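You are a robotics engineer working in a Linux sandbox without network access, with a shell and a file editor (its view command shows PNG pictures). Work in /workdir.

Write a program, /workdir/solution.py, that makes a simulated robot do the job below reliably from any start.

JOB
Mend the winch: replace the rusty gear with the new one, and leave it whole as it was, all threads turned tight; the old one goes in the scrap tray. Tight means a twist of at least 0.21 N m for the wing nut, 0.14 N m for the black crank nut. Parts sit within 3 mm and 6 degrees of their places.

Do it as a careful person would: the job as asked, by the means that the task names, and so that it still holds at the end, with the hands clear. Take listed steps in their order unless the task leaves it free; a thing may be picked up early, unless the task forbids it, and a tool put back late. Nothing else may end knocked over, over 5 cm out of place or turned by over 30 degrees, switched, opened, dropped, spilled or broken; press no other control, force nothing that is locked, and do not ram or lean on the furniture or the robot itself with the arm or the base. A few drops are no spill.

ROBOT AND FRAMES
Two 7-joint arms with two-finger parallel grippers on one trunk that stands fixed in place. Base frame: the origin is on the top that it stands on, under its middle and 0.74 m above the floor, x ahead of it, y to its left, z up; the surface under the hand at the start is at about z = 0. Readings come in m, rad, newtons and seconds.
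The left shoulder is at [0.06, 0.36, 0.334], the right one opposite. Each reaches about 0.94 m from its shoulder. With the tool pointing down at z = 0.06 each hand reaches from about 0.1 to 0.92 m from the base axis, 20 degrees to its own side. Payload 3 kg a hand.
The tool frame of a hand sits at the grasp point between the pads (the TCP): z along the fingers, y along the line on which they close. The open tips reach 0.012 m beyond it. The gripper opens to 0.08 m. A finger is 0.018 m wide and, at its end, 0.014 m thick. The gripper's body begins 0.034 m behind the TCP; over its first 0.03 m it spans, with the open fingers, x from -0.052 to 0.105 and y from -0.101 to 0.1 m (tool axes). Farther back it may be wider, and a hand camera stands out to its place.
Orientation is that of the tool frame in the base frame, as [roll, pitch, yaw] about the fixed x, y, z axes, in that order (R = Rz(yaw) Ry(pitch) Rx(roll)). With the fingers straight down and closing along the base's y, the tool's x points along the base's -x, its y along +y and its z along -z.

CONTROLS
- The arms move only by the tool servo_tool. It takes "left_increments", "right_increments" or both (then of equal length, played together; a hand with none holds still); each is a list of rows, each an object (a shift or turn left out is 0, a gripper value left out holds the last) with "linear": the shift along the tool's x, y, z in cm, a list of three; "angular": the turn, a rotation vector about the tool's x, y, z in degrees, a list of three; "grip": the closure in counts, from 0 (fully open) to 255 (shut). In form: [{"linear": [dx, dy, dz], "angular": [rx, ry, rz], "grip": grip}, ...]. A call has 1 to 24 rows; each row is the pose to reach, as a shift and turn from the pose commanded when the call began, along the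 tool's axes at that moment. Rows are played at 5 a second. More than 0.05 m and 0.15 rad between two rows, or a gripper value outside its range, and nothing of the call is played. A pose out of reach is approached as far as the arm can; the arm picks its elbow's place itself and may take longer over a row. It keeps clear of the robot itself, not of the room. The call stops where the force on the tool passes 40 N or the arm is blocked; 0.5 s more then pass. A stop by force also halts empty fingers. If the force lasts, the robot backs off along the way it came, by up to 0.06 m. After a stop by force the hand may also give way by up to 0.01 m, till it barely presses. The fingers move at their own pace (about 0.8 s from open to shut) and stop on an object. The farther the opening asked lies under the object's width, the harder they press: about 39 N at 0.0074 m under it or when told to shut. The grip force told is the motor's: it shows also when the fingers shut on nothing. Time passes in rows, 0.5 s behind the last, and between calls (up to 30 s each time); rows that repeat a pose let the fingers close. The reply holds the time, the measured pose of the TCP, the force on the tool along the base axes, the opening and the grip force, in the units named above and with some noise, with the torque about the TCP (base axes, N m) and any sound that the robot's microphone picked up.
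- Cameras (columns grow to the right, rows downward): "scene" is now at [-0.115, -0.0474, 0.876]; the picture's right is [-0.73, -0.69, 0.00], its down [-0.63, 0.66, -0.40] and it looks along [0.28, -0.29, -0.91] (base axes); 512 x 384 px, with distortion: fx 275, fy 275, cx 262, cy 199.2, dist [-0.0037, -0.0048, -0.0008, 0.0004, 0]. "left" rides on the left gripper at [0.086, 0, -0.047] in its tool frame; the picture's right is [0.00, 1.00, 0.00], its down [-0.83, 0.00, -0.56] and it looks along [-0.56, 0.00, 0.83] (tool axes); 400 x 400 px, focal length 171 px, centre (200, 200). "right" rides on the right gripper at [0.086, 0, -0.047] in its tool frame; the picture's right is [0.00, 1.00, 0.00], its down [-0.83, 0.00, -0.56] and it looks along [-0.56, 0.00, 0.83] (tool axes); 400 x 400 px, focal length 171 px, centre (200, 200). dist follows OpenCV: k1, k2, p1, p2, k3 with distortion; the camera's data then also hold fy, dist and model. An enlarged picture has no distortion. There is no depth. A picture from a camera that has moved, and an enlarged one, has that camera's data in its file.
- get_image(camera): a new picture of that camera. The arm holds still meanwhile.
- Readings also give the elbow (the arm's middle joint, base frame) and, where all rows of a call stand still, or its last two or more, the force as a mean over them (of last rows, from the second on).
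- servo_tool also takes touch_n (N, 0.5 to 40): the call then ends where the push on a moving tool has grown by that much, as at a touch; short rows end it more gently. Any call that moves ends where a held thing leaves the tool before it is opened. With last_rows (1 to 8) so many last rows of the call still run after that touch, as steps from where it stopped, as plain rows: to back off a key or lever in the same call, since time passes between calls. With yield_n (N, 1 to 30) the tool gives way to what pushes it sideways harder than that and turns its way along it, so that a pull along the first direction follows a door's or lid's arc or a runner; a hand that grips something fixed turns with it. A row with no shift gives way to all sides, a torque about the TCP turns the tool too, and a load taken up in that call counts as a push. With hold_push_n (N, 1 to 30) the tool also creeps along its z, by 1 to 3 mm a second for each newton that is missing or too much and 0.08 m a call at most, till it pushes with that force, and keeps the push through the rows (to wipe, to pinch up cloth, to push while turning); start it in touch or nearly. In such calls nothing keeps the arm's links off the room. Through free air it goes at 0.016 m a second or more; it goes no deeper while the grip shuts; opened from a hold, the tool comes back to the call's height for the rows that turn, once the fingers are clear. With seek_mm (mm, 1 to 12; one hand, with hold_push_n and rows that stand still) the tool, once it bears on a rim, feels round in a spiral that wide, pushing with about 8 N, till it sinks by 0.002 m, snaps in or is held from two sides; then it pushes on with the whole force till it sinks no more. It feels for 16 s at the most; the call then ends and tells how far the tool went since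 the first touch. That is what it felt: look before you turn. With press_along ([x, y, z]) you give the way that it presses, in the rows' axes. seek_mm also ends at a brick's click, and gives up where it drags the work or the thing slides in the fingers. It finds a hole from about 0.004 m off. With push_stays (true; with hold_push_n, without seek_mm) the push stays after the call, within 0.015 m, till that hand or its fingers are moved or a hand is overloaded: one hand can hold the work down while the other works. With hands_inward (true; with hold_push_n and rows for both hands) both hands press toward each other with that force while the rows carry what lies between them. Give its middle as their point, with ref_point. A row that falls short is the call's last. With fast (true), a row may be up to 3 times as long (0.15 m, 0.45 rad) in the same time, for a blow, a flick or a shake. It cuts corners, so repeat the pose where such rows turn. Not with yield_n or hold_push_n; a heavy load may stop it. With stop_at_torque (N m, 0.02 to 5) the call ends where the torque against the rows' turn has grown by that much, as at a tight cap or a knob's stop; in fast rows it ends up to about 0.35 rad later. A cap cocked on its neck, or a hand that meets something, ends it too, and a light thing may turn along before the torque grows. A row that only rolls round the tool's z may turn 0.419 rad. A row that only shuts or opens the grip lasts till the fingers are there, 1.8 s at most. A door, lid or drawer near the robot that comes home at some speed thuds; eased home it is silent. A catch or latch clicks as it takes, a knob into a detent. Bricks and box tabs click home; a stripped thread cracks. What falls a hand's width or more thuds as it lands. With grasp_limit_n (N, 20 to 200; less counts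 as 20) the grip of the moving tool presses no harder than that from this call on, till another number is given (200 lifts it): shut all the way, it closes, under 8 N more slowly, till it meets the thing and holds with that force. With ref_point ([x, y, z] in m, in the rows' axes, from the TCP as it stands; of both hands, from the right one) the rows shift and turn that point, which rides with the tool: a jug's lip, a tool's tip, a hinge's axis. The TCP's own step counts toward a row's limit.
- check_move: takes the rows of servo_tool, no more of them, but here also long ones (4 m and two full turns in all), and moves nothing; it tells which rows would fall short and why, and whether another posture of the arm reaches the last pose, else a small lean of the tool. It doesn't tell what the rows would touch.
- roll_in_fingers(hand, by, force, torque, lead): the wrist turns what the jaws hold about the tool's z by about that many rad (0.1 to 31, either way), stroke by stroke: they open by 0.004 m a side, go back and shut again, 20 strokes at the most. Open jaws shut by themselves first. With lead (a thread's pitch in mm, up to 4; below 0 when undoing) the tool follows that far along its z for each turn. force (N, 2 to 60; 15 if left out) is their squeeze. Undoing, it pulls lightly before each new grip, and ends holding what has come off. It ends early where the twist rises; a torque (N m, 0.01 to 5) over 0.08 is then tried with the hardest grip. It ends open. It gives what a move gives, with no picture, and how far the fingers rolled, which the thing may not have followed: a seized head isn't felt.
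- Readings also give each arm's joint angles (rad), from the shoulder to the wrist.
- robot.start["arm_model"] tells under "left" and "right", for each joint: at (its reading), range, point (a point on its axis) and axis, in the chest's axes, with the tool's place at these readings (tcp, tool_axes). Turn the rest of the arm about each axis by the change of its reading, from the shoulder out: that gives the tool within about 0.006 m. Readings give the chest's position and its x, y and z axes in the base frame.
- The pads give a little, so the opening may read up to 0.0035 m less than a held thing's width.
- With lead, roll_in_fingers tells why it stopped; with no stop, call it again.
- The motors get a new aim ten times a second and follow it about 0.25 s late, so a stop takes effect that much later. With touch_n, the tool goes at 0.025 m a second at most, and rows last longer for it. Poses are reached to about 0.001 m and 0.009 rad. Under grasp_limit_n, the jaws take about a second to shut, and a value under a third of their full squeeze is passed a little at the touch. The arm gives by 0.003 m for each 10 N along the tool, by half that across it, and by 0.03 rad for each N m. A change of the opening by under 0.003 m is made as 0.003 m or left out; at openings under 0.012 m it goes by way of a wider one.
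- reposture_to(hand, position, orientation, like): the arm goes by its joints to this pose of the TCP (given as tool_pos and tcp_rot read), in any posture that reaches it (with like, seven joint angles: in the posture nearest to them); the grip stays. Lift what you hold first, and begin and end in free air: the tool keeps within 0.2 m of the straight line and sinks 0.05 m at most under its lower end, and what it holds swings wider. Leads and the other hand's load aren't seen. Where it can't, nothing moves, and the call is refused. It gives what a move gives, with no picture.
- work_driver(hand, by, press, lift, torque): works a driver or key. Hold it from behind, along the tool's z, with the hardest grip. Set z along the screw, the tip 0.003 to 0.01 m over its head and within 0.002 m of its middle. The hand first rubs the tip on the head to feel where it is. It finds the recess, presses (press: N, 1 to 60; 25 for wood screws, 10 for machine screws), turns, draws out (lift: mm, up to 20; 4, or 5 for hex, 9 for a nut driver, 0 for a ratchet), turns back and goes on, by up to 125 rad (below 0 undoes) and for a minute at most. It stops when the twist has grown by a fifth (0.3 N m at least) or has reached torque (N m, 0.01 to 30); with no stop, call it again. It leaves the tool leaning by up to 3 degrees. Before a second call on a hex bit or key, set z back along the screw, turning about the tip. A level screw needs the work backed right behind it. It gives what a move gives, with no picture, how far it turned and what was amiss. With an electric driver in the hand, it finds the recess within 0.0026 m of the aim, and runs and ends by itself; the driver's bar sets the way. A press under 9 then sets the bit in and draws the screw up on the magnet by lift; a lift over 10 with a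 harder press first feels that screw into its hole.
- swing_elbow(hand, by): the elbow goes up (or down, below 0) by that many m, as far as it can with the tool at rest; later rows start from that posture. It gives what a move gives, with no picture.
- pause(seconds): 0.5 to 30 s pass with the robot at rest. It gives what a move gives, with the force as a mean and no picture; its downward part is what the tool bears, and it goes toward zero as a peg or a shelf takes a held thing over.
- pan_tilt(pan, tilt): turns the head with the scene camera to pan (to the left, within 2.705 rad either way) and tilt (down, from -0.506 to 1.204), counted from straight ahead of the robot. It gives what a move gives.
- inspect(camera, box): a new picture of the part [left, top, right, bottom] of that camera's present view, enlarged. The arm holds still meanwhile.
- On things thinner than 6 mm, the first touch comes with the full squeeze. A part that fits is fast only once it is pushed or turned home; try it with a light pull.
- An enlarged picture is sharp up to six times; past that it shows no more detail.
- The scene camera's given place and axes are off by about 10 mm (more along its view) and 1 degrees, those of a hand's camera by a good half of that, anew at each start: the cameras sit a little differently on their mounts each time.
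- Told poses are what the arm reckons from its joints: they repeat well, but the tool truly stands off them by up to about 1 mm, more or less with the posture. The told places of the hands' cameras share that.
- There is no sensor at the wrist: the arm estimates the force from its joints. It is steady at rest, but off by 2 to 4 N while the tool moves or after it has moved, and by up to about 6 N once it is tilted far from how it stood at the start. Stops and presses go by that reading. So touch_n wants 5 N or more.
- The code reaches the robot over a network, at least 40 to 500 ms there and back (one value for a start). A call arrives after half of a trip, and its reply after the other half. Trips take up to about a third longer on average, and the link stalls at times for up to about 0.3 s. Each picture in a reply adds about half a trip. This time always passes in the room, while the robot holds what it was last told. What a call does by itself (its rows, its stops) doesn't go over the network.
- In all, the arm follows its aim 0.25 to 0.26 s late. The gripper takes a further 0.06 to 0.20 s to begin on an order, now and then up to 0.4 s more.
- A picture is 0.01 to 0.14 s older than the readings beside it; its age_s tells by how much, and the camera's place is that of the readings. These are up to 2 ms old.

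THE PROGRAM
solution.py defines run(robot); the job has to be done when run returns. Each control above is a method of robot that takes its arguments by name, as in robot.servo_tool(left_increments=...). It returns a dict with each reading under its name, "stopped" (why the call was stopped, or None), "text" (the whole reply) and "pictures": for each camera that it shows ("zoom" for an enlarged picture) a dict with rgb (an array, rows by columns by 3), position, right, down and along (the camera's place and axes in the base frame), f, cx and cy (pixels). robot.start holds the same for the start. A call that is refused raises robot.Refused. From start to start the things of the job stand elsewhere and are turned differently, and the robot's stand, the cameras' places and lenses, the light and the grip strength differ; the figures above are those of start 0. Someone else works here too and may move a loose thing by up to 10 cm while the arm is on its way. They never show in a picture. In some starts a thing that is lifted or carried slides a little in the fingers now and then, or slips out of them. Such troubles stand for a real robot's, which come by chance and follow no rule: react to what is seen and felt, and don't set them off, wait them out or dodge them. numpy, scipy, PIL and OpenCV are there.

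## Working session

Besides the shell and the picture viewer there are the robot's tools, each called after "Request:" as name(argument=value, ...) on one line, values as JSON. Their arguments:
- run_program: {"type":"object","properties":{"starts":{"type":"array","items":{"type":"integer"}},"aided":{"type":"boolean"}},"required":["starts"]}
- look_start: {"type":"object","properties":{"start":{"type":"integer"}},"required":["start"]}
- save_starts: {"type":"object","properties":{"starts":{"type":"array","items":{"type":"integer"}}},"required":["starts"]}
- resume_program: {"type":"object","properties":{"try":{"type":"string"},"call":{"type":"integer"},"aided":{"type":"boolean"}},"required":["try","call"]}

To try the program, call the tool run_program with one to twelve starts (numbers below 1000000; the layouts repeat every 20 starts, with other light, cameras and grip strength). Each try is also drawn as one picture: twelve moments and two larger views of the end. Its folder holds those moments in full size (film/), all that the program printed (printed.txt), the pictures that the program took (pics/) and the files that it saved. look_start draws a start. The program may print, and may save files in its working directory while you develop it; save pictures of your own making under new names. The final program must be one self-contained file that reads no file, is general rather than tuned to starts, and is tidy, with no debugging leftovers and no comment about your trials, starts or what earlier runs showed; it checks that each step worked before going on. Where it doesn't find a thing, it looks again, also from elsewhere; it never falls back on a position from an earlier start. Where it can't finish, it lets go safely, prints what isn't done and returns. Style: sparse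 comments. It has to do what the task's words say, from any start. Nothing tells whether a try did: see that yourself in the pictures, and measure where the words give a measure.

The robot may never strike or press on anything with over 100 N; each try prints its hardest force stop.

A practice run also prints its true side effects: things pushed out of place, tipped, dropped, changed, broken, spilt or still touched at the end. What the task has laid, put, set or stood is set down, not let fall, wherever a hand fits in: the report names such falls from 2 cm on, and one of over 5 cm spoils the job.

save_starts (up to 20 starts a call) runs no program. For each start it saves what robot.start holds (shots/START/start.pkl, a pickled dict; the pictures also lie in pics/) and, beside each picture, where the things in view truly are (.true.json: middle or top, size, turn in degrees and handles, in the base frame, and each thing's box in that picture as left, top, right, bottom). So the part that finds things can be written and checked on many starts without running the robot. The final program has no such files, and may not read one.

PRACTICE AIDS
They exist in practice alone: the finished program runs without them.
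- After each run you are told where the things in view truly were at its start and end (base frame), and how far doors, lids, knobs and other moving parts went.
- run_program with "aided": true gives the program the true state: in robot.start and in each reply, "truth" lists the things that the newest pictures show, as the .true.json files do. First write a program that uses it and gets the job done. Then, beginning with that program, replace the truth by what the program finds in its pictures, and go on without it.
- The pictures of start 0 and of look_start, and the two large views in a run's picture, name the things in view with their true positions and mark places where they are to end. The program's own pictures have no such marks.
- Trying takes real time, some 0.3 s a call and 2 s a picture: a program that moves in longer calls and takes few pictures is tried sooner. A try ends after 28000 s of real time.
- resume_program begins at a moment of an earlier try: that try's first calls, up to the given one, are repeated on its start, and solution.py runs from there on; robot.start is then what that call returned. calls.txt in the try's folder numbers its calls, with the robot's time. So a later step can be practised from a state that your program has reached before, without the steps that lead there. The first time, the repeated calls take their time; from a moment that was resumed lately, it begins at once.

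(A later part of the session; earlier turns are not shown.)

```bash
cd /workdir && cat src/50_things.py src/60_eyes.py
```

```text
# How freely a pose may be fitted: three shifts (m) and three turns (rad).
ON_BENCH = 0.005, 0.005, 0.0003, 0.003, 0.003, 0.2
FALLEN = 0.005, 0.005, 0.001, 0.15, 0.15, 0.2
PROPPED = 0.005, 0.005, 0.005, 0.3, 0.3, 0.3
ON_PIN = 0.0005, 0.0005, 0.002, 0.035, 0.035, 0.3
IN_HAND = 0.001, 0.0005, 0.001, 0.005, 0.02, 0.01
SLID = 0.002, 0.0005, 0.004, 0.01, 0.1, 0.02
THREAD = 12 * PI  # the length of the winch's threads
GAP = 0.014  # by how much the fingers open wider than what they take


class Thing:
    """Something that the job needs: its pieces by colour, the most telling first, and the turn after which it looks the same."""
    SEEN = 0.47  # the least support in a picture, if it is where it is thought to be

    def __init__(self, name, pieces, period):
        self.name, self.pieces, self.period = name, pieces, period
        roughness = max(piece.roughness for piece in pieces.values())
        self.shape = functools.reduce(Shape.add, pieces.values(), Shape(roughness=roughness))
        self.colour, self.mark = next(iter(pieces.items()))
        self.pose, self.lost, self.stray, self.falls = None, False, False, ()
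        self.faint = 0.0  # by how much less will do, where it has proved hard to make out

    def coloured(self, view, T):
        """The share of it that has the right colour in a picture, if it is at that pose."""
        covers = {colour: view.cover(piece, T) for colour, piece in self.pieces.items()}
        return min(view.colours[colour][cover].sum() / max(cover.sum(), 1) for colour, cover in covers.items())

    def belied(self, view, T):
        """Tells whether a picture rules out a pose that its outline fits."""
        return False

    def corners(self):
        return apply(self.pose, self.shape.corners())

    def place(self, T):
        """Notes a pose that a picture gave, kept from sinking into the bench."""
        self.pose, self.lost = moved(T, -apply(T, self.shape.corners())[:, 2].min().clip(None, 0) * Z), False

    def outline(self):
        return np.concatenate([self.shape.corners(), self.shape.edges[::5, 0]])

    def extent(self):
        return norm(np.ptp(self.shape.corners(), axis=0)) / 2

    def turns(self, span, step=0.003):
        """Turns about z to try within that span, each moving the thing's rim by step."""
        step /= np.linalg.norm(self.shape.corners()[:, :2], axis=1).max()
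        return grid(min(span, self.period / 2), step, ([1],))[:, 0]

    def resting(self, R):
        """The pose in which the thing lies on the origin with that orientation, and where its mark is then."""
        corners = self.shape.corners() @ R.T
        T = pose(-np.r_[centre(corners)[:2], corners[:, 2].min()], R)
        return T, centre(apply(T, self.mark.corners()))


class Part(Thing):
    """A thing that the fingers take at grip, with the hand at one of the yaws; falls are the turns that lay it over."""

    def __init__(self, name, pieces, period, seat, grip, yaws, falls=(), waist=0.0, lever=0.01, sag=0.0, deeper=0.0, spares=()):
        super().__init__(name, pieces, period)
        self.seat, self.grip, self.yaws = pose(seat), np.array(grip), np.radians(yaws)
        self.falls, self.waist = falls, waist  # fallen over, it is held at its waist
        self.lever = lever  # how far from its axis it has to fit
        self.sag = pose(R=turn(-sag * X))  # how it hangs on its seat
        self.deeper = deeper  # how much lower a leaning hand has to take it
        self.spares = spares  # where else it may be taken, only to be moved
        self.in_hand = None

    def fallen(self):
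        return self.pose is not None and lean(self.pose) > 0.4

    def toppling(self):
        """The level axis about which the part has fallen over."""
        axis = np.cross(Z, self.pose[:3, 2])
        return unit(axis if norm(axis) > 0.3 else self.pose[:3, 0] * [1, 1, 0])

    def level_at(self, point):
        """A level frame in which the fingers take a point of the part."""
        if not self.fallen():
            return pose(point)
        p, axis = apply(self.pose, point), self.toppling()
        p[2] = max(p[2], self.corners()[:, 2].min() + 0.013)
        return inverse(self.pose) @ level(p, math.atan2(-axis[0], axis[1]))

    def holds(self, freedom=0):
        """Poses of the tool on the part, to fit it or stand it up; with freedom 1 or 2, ever odder ones, only to move it."""
        points, ways = [self.grip - bool(freedom) * self.deeper * Z], [(yaw, 0) for yaw in self.yaws]
        if self.fallen():
            points, ways = [self.waist * Z], [(0, 0.78), (PI, -0.5)]
        if freedom == 1:
            yaws = self.yaws if len(self.yaws) > 2 and not self.fallen() else np.arange(4) * PI / 2
            ways = itertools.product(yaws, (0, 0.33, -0.33, 0.6, -0.55))
        if freedom == 2:
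            points += list(np.array(self.spares))
            ways = itertools.product(np.arange(24) * PI / 12, np.arange(-0.9, 1.1, 0.15))
        holds = [self.level_at(point) @ leaning(yaw, tilt, freedom > 0) for point, (yaw, tilt) in itertools.product(points, ways)]
        return [hold @ pose(self.fallen() * np.mean(self.sides(hold)) * Y) for hold in holds
                if apply(inverse(hold), self.shape.corners())[:, 2].min() > -0.03 and 0 < self.span(hold) < 0.06]

    def stances(self, freedom=0):
        """How it may be set down: upright, or, if it has fallen over, as nearly so as the hand gets it."""
        if not self.fallen():
            return [np.eye(4)]
        angles = [0] if freedom else np.minimum(lean(self.pose) - np.array([0, 0.25, 0.5]), [1.6, 1.35, 1.1])
        return [self.resting(turn(-angle * self.toppling()) @ self.pose[:3, :3])[0] for angle in angles]

    def sides(self, hold):
        """Where along their way the pads meet the part."""
        ticks = np.arange(-0.05, 0.05, 0.0004)
        points = apply(hold, grid(0.009, 0.003, (X, Z))[:, None] + 0.003 * Z + ticks[:, None] * Y)
        inside = sum((points @ planes[:, :3].T + planes[:, 3] < 0).all(2).any(0) for planes, _ in self.shape.solids)
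        return ticks[inside > 0][[0, -1]] if inside.any() else np.zeros(2)

    def span(self, hold):
        return np.ptp(self.sides(hold))


class Nut(Part):
    """A threaded part. Open fingers drive wings after some play, and rise by hop to turn back over them."""

    def __init__(self, *part, pitch, tight, play=0.0, hop=0.0, **more):
        super().__init__(*part, **more)
        self.pitch, self.tight, self.play, self.hop = pitch, tight, play, hop
        self.width = self.span(hand(self.grip, 0))
        self.opening = self.width + 0.011
        self.driving = self.opening if play else 0.0
        self.undone = 0.0  # rad from its tight place

    def holds(self, freedom=0):
        """A nut isn't taken end-on: a pad would wedge between its wings."""
        return [hold for hold in super().holds(freedom) if abs(hold[2, 1]) < 0.7]

    def height(self, turned=0.0):
        return np.clip(self.undone + turned, 0, THREAD) * self.pitch / (2 * PI)


class CapNut(Nut):
    def belied(self, view, T):
        """It looks alike from both ends, but for the dark hole in its foot."""
        facing = unit(apply(inverse(T), view.camera()[:3, 3]) - 0.008 * Z)[2]
        end = 0.016 * (facing > 0) * Z
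        hole, face = (np.median(sample(view.image, view.project(apply(T, end + radius * circle(12)))))
                      for radius in (0.0015, 0.008))
        return abs(facing) > 0.4 and (hole < 0.6 * face) == (facing > 0)


def gear(name, colour):
    return Part(name, {colour: gear_shape()}, PI / 3, (SPINDLE, 0, 0.012), (0, 0, 0.085), range(30, 360, 60), [1.6 * X], 0.062,
                spares=[(0, 0, 0.078)])


def wing_nut(x):
    falls = [turn_vector(turn(fall) @ turn(roll * Z)) for fall in (1.57 * X, 0.83 * Y) for roll in (-0.35, 0, 0.35)]
    falls += [2.1 * X, PI * X]
    return Nut('wing nut', {'steel': wing_shape()}, PI, (x, 0, 0.058), (0, 0, 0.024), (0, 180), falls, 0.012,
               pitch=0.001, tight=0.21, play=0.5, hop=0.01, deeper=0.0095)


def black_nut():
    return CapNut('black nut', {'black': knob_shape()}, 0, (SPINDLE, 0, 0.1), (0, 0, 0.0155), range(0, 360, 30),
                  [1.57 * X, PI * X], 0.01, pitch=0.00125, tight=0.14)


def crank():
    falls = np.outer([-1.57, -1.0, -0.5, 0.5, 1.0, 1.57], Y)
    return Part('crank', {'black': handle_shape(), 'steel': crank_shape()}, 2 * PI, (SPINDLE, 0, 0.0835), (0, 0, 0.0185),
                (0, 180), falls, 0.02, sag=0.052, spares=[(0, 0.045, 0.008), (0, 0.075, 0.034)])


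def cover_plate():
    return Part('cover plate', {'blue': plate_shape()}, 2 * PI, (0, 0, 0.054), (-0.03, 0, 0.0155), (0, 180),
                [0.25 * Y, -0.25 * Y, 0.5 * X, -0.5 * X], lever=STUD, spares=[(0.03, 0, 0.0155)])


class Winch(Part):
    """The frame with the parts that are on it. To slide it, the hand takes the cover plate, or else the drum."""
    SEEN = 0.41
    AXLE = -0.09 * X  # led by its other end, it turns about this point

    def __init__(self, parts):
        super().__init__('winch', {'blue': frame_shape()}, 2 * PI, (0, 0, 0), (0, 0, 0), ())
        self.frame, self.fitted = self.shape, {}
        for part in parts:
            self.take(part, part.seat)

    def take(self, part, seat):
        self.fitted[part], part.pose, part.lost = seat, None, False
        self.rebuild()

    def give_up(self, part):
        part.pose = self.pose @ self.fitted.pop(part)
        self.rebuild()

    def rebuild(self):
        self.shape = Shape().add(self.frame)
        for part, seat in self.fitted.items():
            self.shape.add(part.shape, seat @ part.sag)

    def covers(self, point):
        return (abs(apply(inverse(self.pose), point)[:2]) < [0.095, 0.05]).all()

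    def holds(self, freedom=0):
        ways = (-0.04, 0.068, -0.2, 0), (-0.04, 0.068, -0.35, PI), (0.083, 0.059, 0.5, PI), (0.083, 0.059, 0.6, 0)
        if not any(part.name == 'cover plate' for part in self.fitted):
            ways = (DRUM, 0.052, -0.5, 0), (DRUM, 0.052, -0.4, PI)
        return [pose([x, 0, z], turn(tilt * Y)) @ hand(0 * Z, yaw) for x, z, tilt, yaw in ways]

    def bends(self, places, hold):
        """The turns before and after the straight way to each place. Held at its end, it only runs lengthwise."""
        steps = inverse(self.pose) @ places
        shifts = steps[:, :3, :3] @ self.AXLE + steps[:, :3, 3] - self.AXLE
        first = wrap(np.arctan2(shifts[:, 1], shifts[:, 0]), PI) * (np.linalg.norm(shifts, axis=1) > 0.01) * (hold[0, 3] > 0)
        return first, np.arctan2(steps[:, 1, 0], steps[:, 0, 0]) - first

    def effort(self, places, hold):
        return abs(np.array(self.bends(places, hold))).sum(0) * (0.1 if hold[0, 3] > 0 else 1)

    def sweep(self, place, hold):
        (first,), (second,) = self.bends(place[None], hold)
        a, b = apply(self.pose, self.AXLE), apply(place, self.AXLE)
        ticks = np.linspace(0, 3, 25)
        shares, angles = np.interp(ticks, range(4), [0, 0, 1, 1]), np.interp(ticks, range(4), [0, first, first, first + second])
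        return np.array([level(a + share * (b - a), heading(self.pose) + angle) @ pose(-self.AXLE)
                         for share, angle in zip(shares, angles)])


class Eyes:
    """Keeps track of where the things are."""

    def __init__(self, robot):
        self.robot, self.bench = robot, Bench()
        self.arms = [Arm(robot, side) for side in ('right', 'left')]
        self.old, self.new = gear('rusty gear', 'rust'), gear('new gear', 'gold')
        self.plate, self.crank, self.knob = cover_plate(), crank(), black_nut()
        self.wings = [wing_nut(-STUD), wing_nut(STUD)]
        self.stack = [self.plate, *self.wings, self.crank, self.knob]
        self.winch = Winch([self.old] + self.stack)
        self.tray = Thing('scrap tray', {'red': tray_shape()}, PI)
        self.origin = None  # where the winch belongs

    def where(self, thing):
        return self.winch.pose @ self.winch.fitted[thing] if thing in self.winch.fitted else thing.pose

    def loose(self, *apart):
        held = [arm.held for arm in self.arms]
        return [thing for thing in [self.winch, self.tray, self.old, self.new] + self.stack
                if thing.pose is not None and thing not in [*held, *apart]]

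    def heights(self, *apart, margin=0.015):
        return self.bench.heights([(thing.shape, thing.pose) for thing in self.loose(*apart) if not thing.lost], margin)

    def around(self, thing):
        """The shapes that may hide a thing."""
        held = [(arm.held.shape, arm.at @ arm.held.in_hand) for arm in self.arms if arm.held not in (None, thing)]
        return [(other.shape, other.pose) for other in self.loose(thing) if not other.lost] + held

    def patches(self, view, thing):
        """Where a picture shows the thing's colour, at the height of its mark."""
        z, area = thing.resting(np.eye(3))[1][2], norm(np.ptp(thing.mark.corners(), axis=0) / 2) ** 2
        return [view.on_level(uv, z) for uv in blobs(view, thing.colour, z, 0.1 * area, 3.5 * area)]

    def floors(self, thing, point):
        """The heights at which a fallen part may lie there: on the winch's foot or plate, on the bench, or on a small part."""
        if self.winch.covers(point):
            return 0.009, 0.058
        near = any(norm((other.pose[:3, 3] - point)[:2]) < thing.extent() for other in self.loose(thing, self.winch))
        return (0, 0.016) if near else (0,)

    def identify(self, views, thing, point, falls=()):
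        """The pose that best explains the patch seen toward a point, and how well (0 if it isn't the thing)."""
        found, step, others = [(0, 0, None)], thing.extent() / 25, self.around(thing)
        for fall, floor in itertools.product([0 * Z, *falls], (0, 0.009, 0.016, 0.058) if len(falls) else (0,)):
            T, mark = thing.resting(turn(fall))
            middle = views[0].on_level(views[0].project(point), floor + mark[2])
            if not len(falls) or floor in self.floors(thing, middle):
                span, spread = (2 * PI, FALLEN) if fall.any() else (thing.period + 0.01, ON_BENCH)
                poses = [level(middle, yaw) @ moved(T, -mark) for yaw in np.arange(0, span, 0.1)]
                T, quality = match(views, thing.shape, poses, grid(12 * step, step), step, spread, others)
                share = np.mean([thing.coloured(view, T) for view in views])
                twin = any(other.name == thing.name and norm((self.where(other) - T)[:2, 3]) < 0.015
                           for other in self.loose(thing) + list(self.winch.fitted))
                if quality > 0.4 and share > 0.2 and not twin and not thing.belied(views[0], T):
                    found.append((quality * share, quality, T))
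        return max(found, key=lambda entry: entry[0])[1:]

    def spot(self, views, thing):
        """Looks for a standing thing at each patch of its colour; tells whether it is there."""
        tried, found = [], [(0, None)]
        for point in (point for view in views for point in self.patches(view, thing)):
            showing = [view for view in views if view.inside(view.project(point), 10)]
            near = sorted(showing, key=lambda view: -view.scale(point))[:3]
            if near and found[-1][0] < 0.58 and all(norm(point - other) > thing.extent() / 3 for other in tried):
                tried.append(point)
                found.append(self.identify(near, thing, point))
        thing.pose = max(found, key=lambda entry: entry[0])[1]
        return thing.pose is not None

    def trace(self, view, thing):
        """Refines the pose of a thing on the bench."""
        standing = lean(thing.pose) < 0.1 and thing.pose[2, 3] < 0.002
        spread = ON_BENCH if standing else FALLEN
        for span, reach, step in ((0.04 if thing is self.winch else 0.3, 0.008, 0.001), (0.5, 0.024, 0.002)):
            poses = turned(thing.pose, thing.turns(span, 3 * step))
            T, quality = match([view], thing.shape, poses, grid(reach, step), step, spread, self.around(thing))
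            if quality > thing.SEEN - thing.faint + 5 * (reach - 0.008) and not thing.belied(view, T):
                return thing.place(level(T[:3, 3] * [1, 1, 0], heading(T)) if standing else T)
        thing.lost = True
        raise Setback('the %s is not where it was' % thing.name)

    def trace_fitted(self, view, part):
        """Refines the turn and height of a part on the winch; tells whether it is seen there."""
        winch, seat = self.winch, self.winch.fitted[part]
        winch.give_up(part)
        found = []
        for span, heights in ((0.1, [-0.001, 0, 0.001]), (PI, np.arange(-0.002, 0.032, 0.001) + part.seat[2, 3] - seat[2, 3])):
            poses = turned(part.pose @ part.sag, part.turns(span))
            found.append(match([view], part.shape, poses, np.outer(heights, Z), 0.001, ON_PIN, self.around(part)))
        T, quality = found[int(found[1][1] > found[0][1] + 0.05)]
        seen = quality > part.SEEN and quality * part.coloured(view, T) > 0.16
        if seen:
            z = T[2, 3] if abs(T[2, 3] - seat[2, 3]) > 0.003 else seat[2, 3]
            seat = level(np.r_[seat[:2, 3], z], heading(T) - heading(winch.pose))
        winch.take(part, seat)
        return seen

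    def trace_held(self, arm):
        """Looks whether the held part has slid in the fingers, and notes how it sits then."""
        part = arm.held
        view = arm.look(apply(arm.at @ part.in_hand, part.shape.corners()), 0.02)
        axes, before = view.tool[:3, :3], view.tool @ part.in_hand
        quality = support([view], part.shape, fit([view], part.shape, before, IN_HAND, axes=axes, reaches=(3, 2, 1.5)))
        poses = [view.tool @ pose(R=turn(tilt * Y)) @ part.in_hand for tilt in np.linspace(-0.6, 0.6, 25)]
        T, better = match([view], part.shape, poses, grid(0.012, 0.001, axes.T[::2] * [[0.5], [1]]), 0.001, SLID, axes=axes)
        slid = better > max(0.55, quality + 0.2)
        if slid:
            part.in_hand = inverse(view.tool) @ T
        return slid

    def sight(self, arm, thing):
        """A close look at a thing that is about to be touched, or has just been."""
        fitted = thing in self.winch.fitted
        whole = self.winch if fitted else thing
        view = arm.look(whole.corners(), 0.025)
        unhidden, every = (len(view.visible(whole.shape, whole.pose, others)[0]) for others in (self.around(whole), ()))
        if unhidden >= 0.4 * every:
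            self.trace(view, whole)
        if fitted and not self.trace_fitted(view, thing):
            self.winch.give_up(thing)
            thing.lost = True
            raise Setback('the %s is not on the winch' % thing.name)

    def on_seat(self, arm, part):
        """Looks whether a lost part has dropped onto its pin."""
        last = part.pose
        if norm((self.winch.pose @ part.seat - last)[:2, 3]) > 0.04:
            return False
        view = arm.look(self.winch.corners(), 0.025)
        self.winch.take(part, level(part.seat[:3, 3], heading(last) - heading(self.winch.pose)))
        with contextlib.suppress(Setback):
            self.trace(view, self.winch)
        self.winch.lost = False
        seen = self.trace_fitted(view, part)
        if not seen:
            self.winch.give_up(part)
            part.pose, part.lost = last, True
        return seen

    def guesses(self, arm, thing, reach):
        """Close pictures of the patches of a lost thing's colour near its last place, each with the pose that fits it."""
        last = thing.pose[:3, 3] * [1, 1, 0]
        wide = arm.look(last + reach * circle(8), thing.extent())
        points = [p for p in self.patches(wide, thing) + [last] if norm(p - last) < reach + thing.extent()]
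        found = []
        for point in sorted(points, key=lambda p: norm(p - last))[:8]:
            view = arm.look(point[None], 2 * thing.extent())
            quality, T = self.identify([view], thing, point, thing.falls)
            if quality:
                found.append((view, T))
            if quality > 0.75:
                break
        return found

    def second_look(self, arm, thing, view, guess):
        """How well a guess holds from another side, and the pose that both pictures show."""
        views, others, found = [view, arm.look(apply(guess, thing.shape.corners()), 0.025)], self.around(thing), []
        middle = centre(apply(guess, thing.shape.corners()))
        ray = unit(middle - view.camera()[:3, 3])
        tipped = [pose(middle, turn(tilt)) @ moved(guess, -middle) for tilt in grid(0.4, 0.08, unit(np.cross(ray, [X, Y])))]
        lying = turned(guess, thing.turns(0.2)), grid(0.003, 0.001), FALLEN if lean(guess) > 0.05 else ON_BENCH, 0
        propped = tipped, grid(0.025, 0.001, [ray]), PROPPED, 0.05
        for poses, shifts, spread, handicap in (lying, propped):
            T = match(views, thing.shape, poses, shifts, 0.001, spread, others)[0]
            each = [support([one], thing.shape, fit([one], thing.shape, T, np.full(6, 0.001), others, reaches=(3, 2)), others)
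                    for one in views]
            found.append(((min(each) + np.mean(each)) / 2 - handicap, T))
        return max(found, key=lambda entry: entry[0])

    def found_at(self, thing, T):
        if thing is self.winch:
            self.origin = T @ inverse(thing.pose) @ self.origin
        stayed = norm(centre(apply(T, thing.shape.corners())) - centre(thing.corners())) < 0.005
        thing.faint, thing.stray = min(thing.faint + 0.05, 0.15) * stayed, True
        thing.place(T)
        self.bench.bare |= self.bench.footprint(thing.corners(), 0.01)
```

```bash
cd /workdir && cat src/70_hands.py
```

```text
OVER = 0.135  # empty fingers pass over the loose parts, wherever they are


def hover(T):
    return moved(T, max(0.03, OVER - T[2, 3]) * Z)


class Hands(Eyes):
    """Moves the hands and carries things."""

    def __init__(self, robot):
        super().__init__(robot)
        self.shunned = []  # places where setting something down went wrong
        self.missed = []  # poses in which the fingers failed to get hold

    def route(self, arm, start, end, field, points):
        """A way that stays low but clears everything; it ends over end if that isn't clear."""
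        poses = arm.line(start, end)
        z = poses[:, 2, 3]
        needed = np.maximum(z + self.bench.overlap(field, poses, points) + 0.018 + 0.02 * arm.bumps, min(z[0], z[-1]))
        needed[[0, -1]] = np.maximum(needed[[0, -1]], z[[0, -1]])
        steps = np.linalg.norm(np.diff(poses[:, :2, 3], axis=0), axis=1) + 0.1 * abs(np.diff(arm.wrist(poses))) + 0.002
        along = np.r_[0, np.cumsum(steps)]
        poses[:, 2, 3] = (needed - abs(along[:, None] - along)).max(1)
        return poses

    def load(self, part, in_hand, width):
        """Points of the hand and of what it holds, in the tool's axes."""
        return np.concatenate([BODY, fingertips(width)] + ([apply(in_hand, part.outline())] if part else []))

    def way(self, arm, target, width=None):
        """Raises the hand as the way to the target needs it, and gives that way."""
        if not arm.held:
            arm.rise(min(OVER, target[2, 3]))
        points = self.load(arm.held, arm.held and arm.held.in_hand, max(width or 0, arm.width))
        poses = self.route(arm, arm.goal, target, self.heights(), points)
        arm.rise(poses[0, 2, 3])
        return poses

    def untwist(self, arm):
        """Unwinds the shoulder: with the elbow swung out, the hand passes the place where the upper arm stands upright."""
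        arm.run_through(self.way(arm, arm.station(0.47, 0.95)), 0.01)
        if arm.twisted():
            arm.swing(-0.03)
            arm.move(arm.station(0.63, 0.95), 0.01)

    def go(self, arm, target, width=None, within=0.003):
        for _ in range(3):
            if arm.twisted():
                self.untwist(arm)
            arm.straighten()
            watched = arm.inward(target) < min(0.6, arm.inward(arm.goal) - 0.2)
            *stretches, last = np.array_split(self.way(arm, target, width), 4 if watched else 1)
            for stretch in stretches:
                arm.run_through(stretch, 0.03)
                arm.straighten()
                if arm.twisted():
                    break
            else:
                return arm.run_through(last, within, width=width)
        raise Setback('the %s arm keeps winding up' % arm.side)

    def make_way(self, *arms):
        """Sends the other arms to their places of rest."""
        for arm in self.arms:
            if arm not in arms and not arm.resting():
                self.go(arm, arm.home, within=0.01)
                arm.straighten()

    def travel(self, arm, target, width=None, within=0.003):
        self.make_way(arm)
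        self.go(arm, target, width, within)
        arm.straighten()

    def look_about(self, arm, stations):
        """Wide pictures from high up; a station is a distance and a bearing from the shoulder, and the hand's yaw."""
        views = []
        for radius, inward, yaw in stations:
            self.travel(arm, hand(arm.station(radius, inward)[:3, 3], arm.sign * yaw), within=0.01)
            views.append(arm.look())
        return views

    def survey(self):
        """Looks along the bench with both hands, maps it, and finds the winch, the new gear and the tray."""
        for arm in self.arms:
            arm.rise(HIGH)
            arm.straighten()
        views = []
        for arm in sorted(self.arms, key=lambda arm: -arm.inward(arm.at)):
            own = self.look_about(arm, [(0.36, 0.8, PI / 2), (0.34, -0.15, -1.0)])
            sight_fingers(own + [View(self.robot.start['pictures'][arm.side], arm.mount, self.robot.start[arm.side + '_width'])])
            self.bench.learn(*own)
            outward = max(angle for angle in (0.15, 0.5, 0.8)
                          if angle < 0.2 or self.bench.is_bare(arm.station(0.35, -angle)[:3, 3] - 0.13 * arm.sign * Y))
            arm.home = arm.station(0.35, -outward)
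            views += own + self.look_about(arm, [(0.35, -outward, 1.3)])
            self.bench.learn(views[-1])
        further = list(itertools.product([(0.33, 0.1, 1.5), (0.4, 1.0, 0.5), (0.4, 0.4, -0.5)], self.arms))
        for thing in (self.winch, self.new, self.tray):
            while not self.spot(views, thing):
                if not further:
                    raise Stuck('the %s is nowhere to be seen' % thing.name)
                station, arm = further.pop()
                views += self.look_about(arm, [station])
            self.bench.bare |= self.bench.footprint(thing.corners(), 0.02)
        self.origin = self.winch.pose
        for arm in self.arms:
            fit([view for view in views if view.mount is arm.mount], self.winch.shape, self.origin, ON_BENCH, mount=arm.mount)

    def find(self, thing):
        """Looks for a thing that has slipped or was moved, from several sides and ever farther round."""
        last, cells = thing.pose[:3, 3], self.bench.cells
        arm = min(self.arms, key=lambda arm: arm.crowding(last) + 0.1 * arm.resting())
        over = cells.reshape(-1, 3)[(self.bench.distance(last) + 10 * arm.crowding(cells)).argmin()]
        guesses, checked = [], [(0, None)]
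        for wrist, height, reach in ((0, 0.2, 0.12), (1.7, 0.2, 0.12), (-1.7, 0.2, 0.15),
                                     (0.8, 0.3, 0.35), (-0.8, 0.3, 0.35), (1.7, 0.2, 0.35)):
            with contextlib.suppress(Setback):
                self.travel(arm, arm.over(over + height * Z, wrist), within=0.01)
            if thing in [self.old, self.new] + self.stack and self.on_seat(arm, thing):
                return
            checked += [self.second_look(arm, thing, *guess) for guess in guesses]
            quality, T = max(checked, key=lambda entry: entry[0])
            if quality > thing.SEEN + 0.05 + 0.1 * (reach < 0.2):
                return self.found_at(thing, T)
            guesses = self.guesses(arm, thing, reach)
        raise Stuck('the %s is lost' % thing.name)

    def choose(self, part, places, costs, arms, freedom=0, seats=False):
        """The easiest arm, hold and place to carry a part to, or None. Seats on the winch are known to have room."""
        holder = [arm for arm in self.arms if arm.held is part]
        source = holder[0].goal @ part.in_hand if holder else self.where(part)
        fields, options = [self.heights(part, margin=margin) for margin in (0.015, 0.005 * (freedom < 2), 0)], []
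        for hold in [inverse(part.in_hand)] if holder else part.holds(freedom):
            opening = part.span(hold) + GAP
            start, ends = source @ hold, places @ hold
            cramped, blocked = (not holder and part not in self.winch.fitted and max(
                0, self.bench.overlap(wide, start[None], BODY)[0], self.bench.overlap(near, start[None], fingertips(opening))[0])
                for wide, near in zip(fields, fields[1:]))
            able = holder or [arm for arm in arms if arm.strain(start) < 0.2]
            misses = sum(mismatch(start, T) < 0.015 for T in self.missed) * (not holder and part not in self.winch.fitted)
            if not able or misses > 1 or blocked > 0.003 or apply(start, BODY)[:, 2].min() < 0.004:
                continue
            crowded = self.bench.overlap(fields[0], ends, self.load(part, inverse(hold), opening)).clip(0) * (not seats)
            for arm in able:
                strain = (arm.strain(ends) + (0 if holder else arm.strain(start))) * (4 if part.fallen() and not freedom else 1)
                total = costs + 3 * (strain + cramped) + 10 * (blocked + crowded)
                total += 0.2 * (lean(start @ FLIP) + misses) + 2 * opening
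                total += 0.02 * (abs(arm.wrist(start)) + abs(arm.wrist(ends))) + 0.05 * arm.resting()
                best = [k for k in total.argsort() if crowded[k] < 0.001][:2 if freedom < 2 else 1]
                options += [(total[k], strain[k], arm, hold, places[k]) for k in best]
        for _, strain, arm, hold, place in sorted(options, key=lambda option: option[0])[:(25, 45, 150)[freedom]]:
            start, end = source @ hold, place @ hold
            onward = self.route(arm, start, end, fields[0], self.load(part, inverse(hold), part.span(hold)))
            if self.feasible(arm, strain, [*onward[::5], end, moved(end, 0.04 * Z), hover(end)], start):
                return arm, hold, place
        return None

    def feasible(self, arm, strain, onward, start):
        """Tells whether the arm gets to start and along the onward way; the robot is asked where that is in doubt."""
        apart = min(norm((T - other.home)[:2, 3]) for T in onward for other in self.arms if other is not arm)
        if strain < 0.2 and (strain > 0.005 or apart < 0.3):
            self.make_way(arm)
            way = self.route(arm, arm.goal, start if arm.held else hover(start), self.heights(), self.load(None, None, 0.05))
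            return arm.reaches([*way[::5], start, *onward])
        return strain < 0.2

    def spots(self, part, arms, carriers, freedom):
        """Places on the bench within easy reach of these arms, and what it costs to use each."""
        cells = self.bench.cells[::4, ::4]

        def distance(T):
            return np.linalg.norm(cells - T[:3, 3] * [1, 1, 0], axis=-1)

        crowding = sum(arm.crowding(cells) for arm in arms)
        apart = [(self.tray.pose, 0.21, 2), (self.winch.pose, 0.17, 2)] + [(other.pose, 0.11, 1) for other in self.loose(part)]
        apart += [(arm.home, 0.25, 8) for arm in self.arms if {*arms, *carriers} - {arm}] + [(T, 0.08, 8) for T in self.shunned]
        cost = sum(weight * (gap - distance(T)).clip(0) for T, gap, weight in apart)
        cost += 0.4 * distance(self.where(part)) + 10 * crowding + 2 * (0.13 - self.bench.elbow_room()[::4, ::4]).clip(0)
        free = (self.heights(part, margin=0.04)[::4, ::4] < 0) & (crowding < 0.01)
        best = cost[free].argsort()[:250]
        options = [(level(p, k * PI / 6) @ stance, value + lean(stance)) for stance in part.stances(freedom)
                   for p, value in zip(cells[free][best], cost[free][best]) for k in range(12)]
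        if not options:
            raise NoWay('there is no room on the bench for the %s' % part.name)
        places, costs = (np.array(column) for column in zip(*options))
        return places, costs + (self.hindrance(part, places, arms) if freedom else 0)

    def hindrance(self, part, places, arms):
        """How hard it would be for one of the arms to take a proper hold of the part at each place."""
        field, points = self.heights(part), self.load(None, None, 0.05)
        return np.min([3 * arm.strain(places @ hold) + 10 * self.bench.overlap(field, places @ hold, points).clip(0)
                       for hold in part.holds() or part.holds(1) or part.holds(2) for arm in arms], 0)

    def nearest_hold(self, part, hold, wanted):
        """The same hold on a part that was seen anew, turned by the part's symmetry toward the wanted pose."""
        off = turn_vector((inverse(self.where(part)) @ wanted @ inverse(hold))[:3, :3])[2]
        return level(0 * Z, off - (wrap(off, part.period) if part.period else 0)) @ hold

    def grasp(self, arm, part, hold):
        """Takes a part in the fingers after a look at it; gives the hold that it used."""
        wanted, width = self.where(part) @ hold, part.span(hold)
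        self.travel(arm, hover(wanted), width + GAP)
        while True:
            self.sight(arm, part)
            hold = self.nearest_hold(part, hold, wanted)
            target = self.where(part) @ hold
            gap = max((arm.goal - target)[2, 3], 0.025)
            arm.move(moved(target, gap * Z))
            if gap < 0.06:
                break
            arm.move(moved(target, 0.025 * Z))
        self.missed.append(target)
        if arm.lower(target, 8) > 0.002:
            raise Setback('the fingers came down on something beside the %s' % part.name)
        arm.jaws(0)
        if not arm.grips(width):
            raise Setback('the fingers missed the %s' % part.name)
        off = inverse(arm.at) @ self.missed.pop()
        part.in_hand = pose(off[:3, 3] * [1, 0, 1], turn(turn_vector(off[:3, :3]) * Y)) @ inverse(hold)
        return hold

    def lift(self, arm, part):
        """Draws a grasped part straight up until it is clear; one that sticks is put back."""
        start, seat = arm.goal, self.winch.fitted.get(part)
        if seat is not None:
            self.winch.give_up(part)
        arm.held, part.stray = part, False
        depth = self.bench.overlap(self.heights(margin=0.01), arm.goal[None], apply(part.in_hand, part.outline()))[0]
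        if not arm.pull(max(depth, 0) + 0.018, 12):
            arm.lower(start, 25)
            self.release(arm)
            if seat is None:
                part.lost = True
            else:
                self.winch.take(part, seat)
            raise Setback('the %s is stuck' % part.name)

    def set_down(self, arm, place):
        part = arm.held
        self.shunned.append(place)
        self.travel(arm, moved(place, 0.028 * Z) @ inverse(part.in_hand))
        self.trace_held(arm)
        target = place @ inverse(part.in_hand)
        arm.move(moved(target, max((arm.goal @ part.in_hand - place)[2, 3], 0.01) * Z))
        if (arm.goal - target)[2, 3] > 0.03:
            arm.move(moved(target, 0.02 * Z))
        if arm.lower(moved(target, -0.008 * Z)) > 0.016:
            raise Setback('the %s met something before it stood' % part.name)
        self.shunned.pop()
        self.release(arm)
        if lean(place) < 0.6:  # it settles on its foot
            part.pose = level(np.r_[part.pose[:2, 3], place[2, 3] * (lean(place) < 0.1)], heading(part.pose))
        self.sight(arm, part)

    def release(self, arm):
        arm.let_go(GAP)
        arm.rise(arm.goal[2, 3] + 0.03)

    def take_up(self, part, plan):
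        """Lifts a part as planned, unless it is in the hand; gives the place, as the hold now needs it."""
        arm, hold, place = plan
        if arm.held is not part:
            place = place @ hold @ inverse(self.grasp(arm, part, hold))
            self.lift(arm, part)
        return place

    def plan_drag(self, part):
        """An arm and its way to draw a part into the open with shut fingers."""
        overlap, field, points = self.bench.overlap, self.heights(part, margin=0.005), self.load(None, None, 0)
        middle, shifts = centre(part.corners()), grid(0.3, 0.02)
        slides = np.array([[pose(share * shift) for share in np.linspace(0, 1, 10)] for shift in shifts])
        costs = self.hindrance(part, slides[:, -1] @ part.pose, self.arms) + 0.3 * np.linalg.norm(shifts, axis=1)
        core, options = middle + 0.6 * (apply(part.pose, part.outline()[::4]) - middle), []
        unmoved = costs[len(costs) // 2]
        clear = [k for k in costs.argsort() if costs[k] < unmoved - 0.03 and overlap(field, slides[k], core).max() < 0]
        for k, yaw, tilt in itertools.product(clear[:60], np.arange(24) * PI / 12, (0, 0.3, -0.3)):
            way = slides[k] @ pose(middle + 0.012 * Z) @ leaning(yaw, tilt, False)
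            if overlap(field, way, points).max() < 0:
                options += [(costs[k] + 3 * arm.strain(way).max() + 0.1 * abs(tilt), arm, way) for arm in self.arms]
        for _, arm, way in sorted(options, key=lambda option: option[0])[:20]:
            if self.feasible(arm, arm.strain(way).max(), [*way, hover(way[-1])], way[0]):
                return arm, way
        raise NoWay('there is no way to get at the %s' % part.name)

    def drag(self, part):
        arm, way = self.plan_drag(part)
        self.travel(arm, hover(way[0]), 0)
        self.sight(arm, part)
        arm.move(moved(way[0], 0.03 * Z))
        height = arm.lower(moved(way[0], -0.01 * Z)) - 0.01
        arm.follow([moved(way[-1], height * Z)], 0.008, hold_push_n=6)
        part.pose = moved(part.pose, (arm.at - way[0])[:3, 3] * [1, 1, 0])
        arm.goal = arm.at
        arm.rise(OVER)
        self.sight(arm, part)

    def park(self, part, arms, users):
        """Carries a part with one of the arms to a free place that the users reach."""
        for freedom in range(1 if part in self.winch.fitted else 3):
            plan = self.choose(part, *self.spots(part, users, arms, freedom), arms, freedom)
            if plan:
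                return self.set_down(plan[0], self.take_up(part, plan))
        raise NoWay('there is no way to put the %s aside' % part.name)
```

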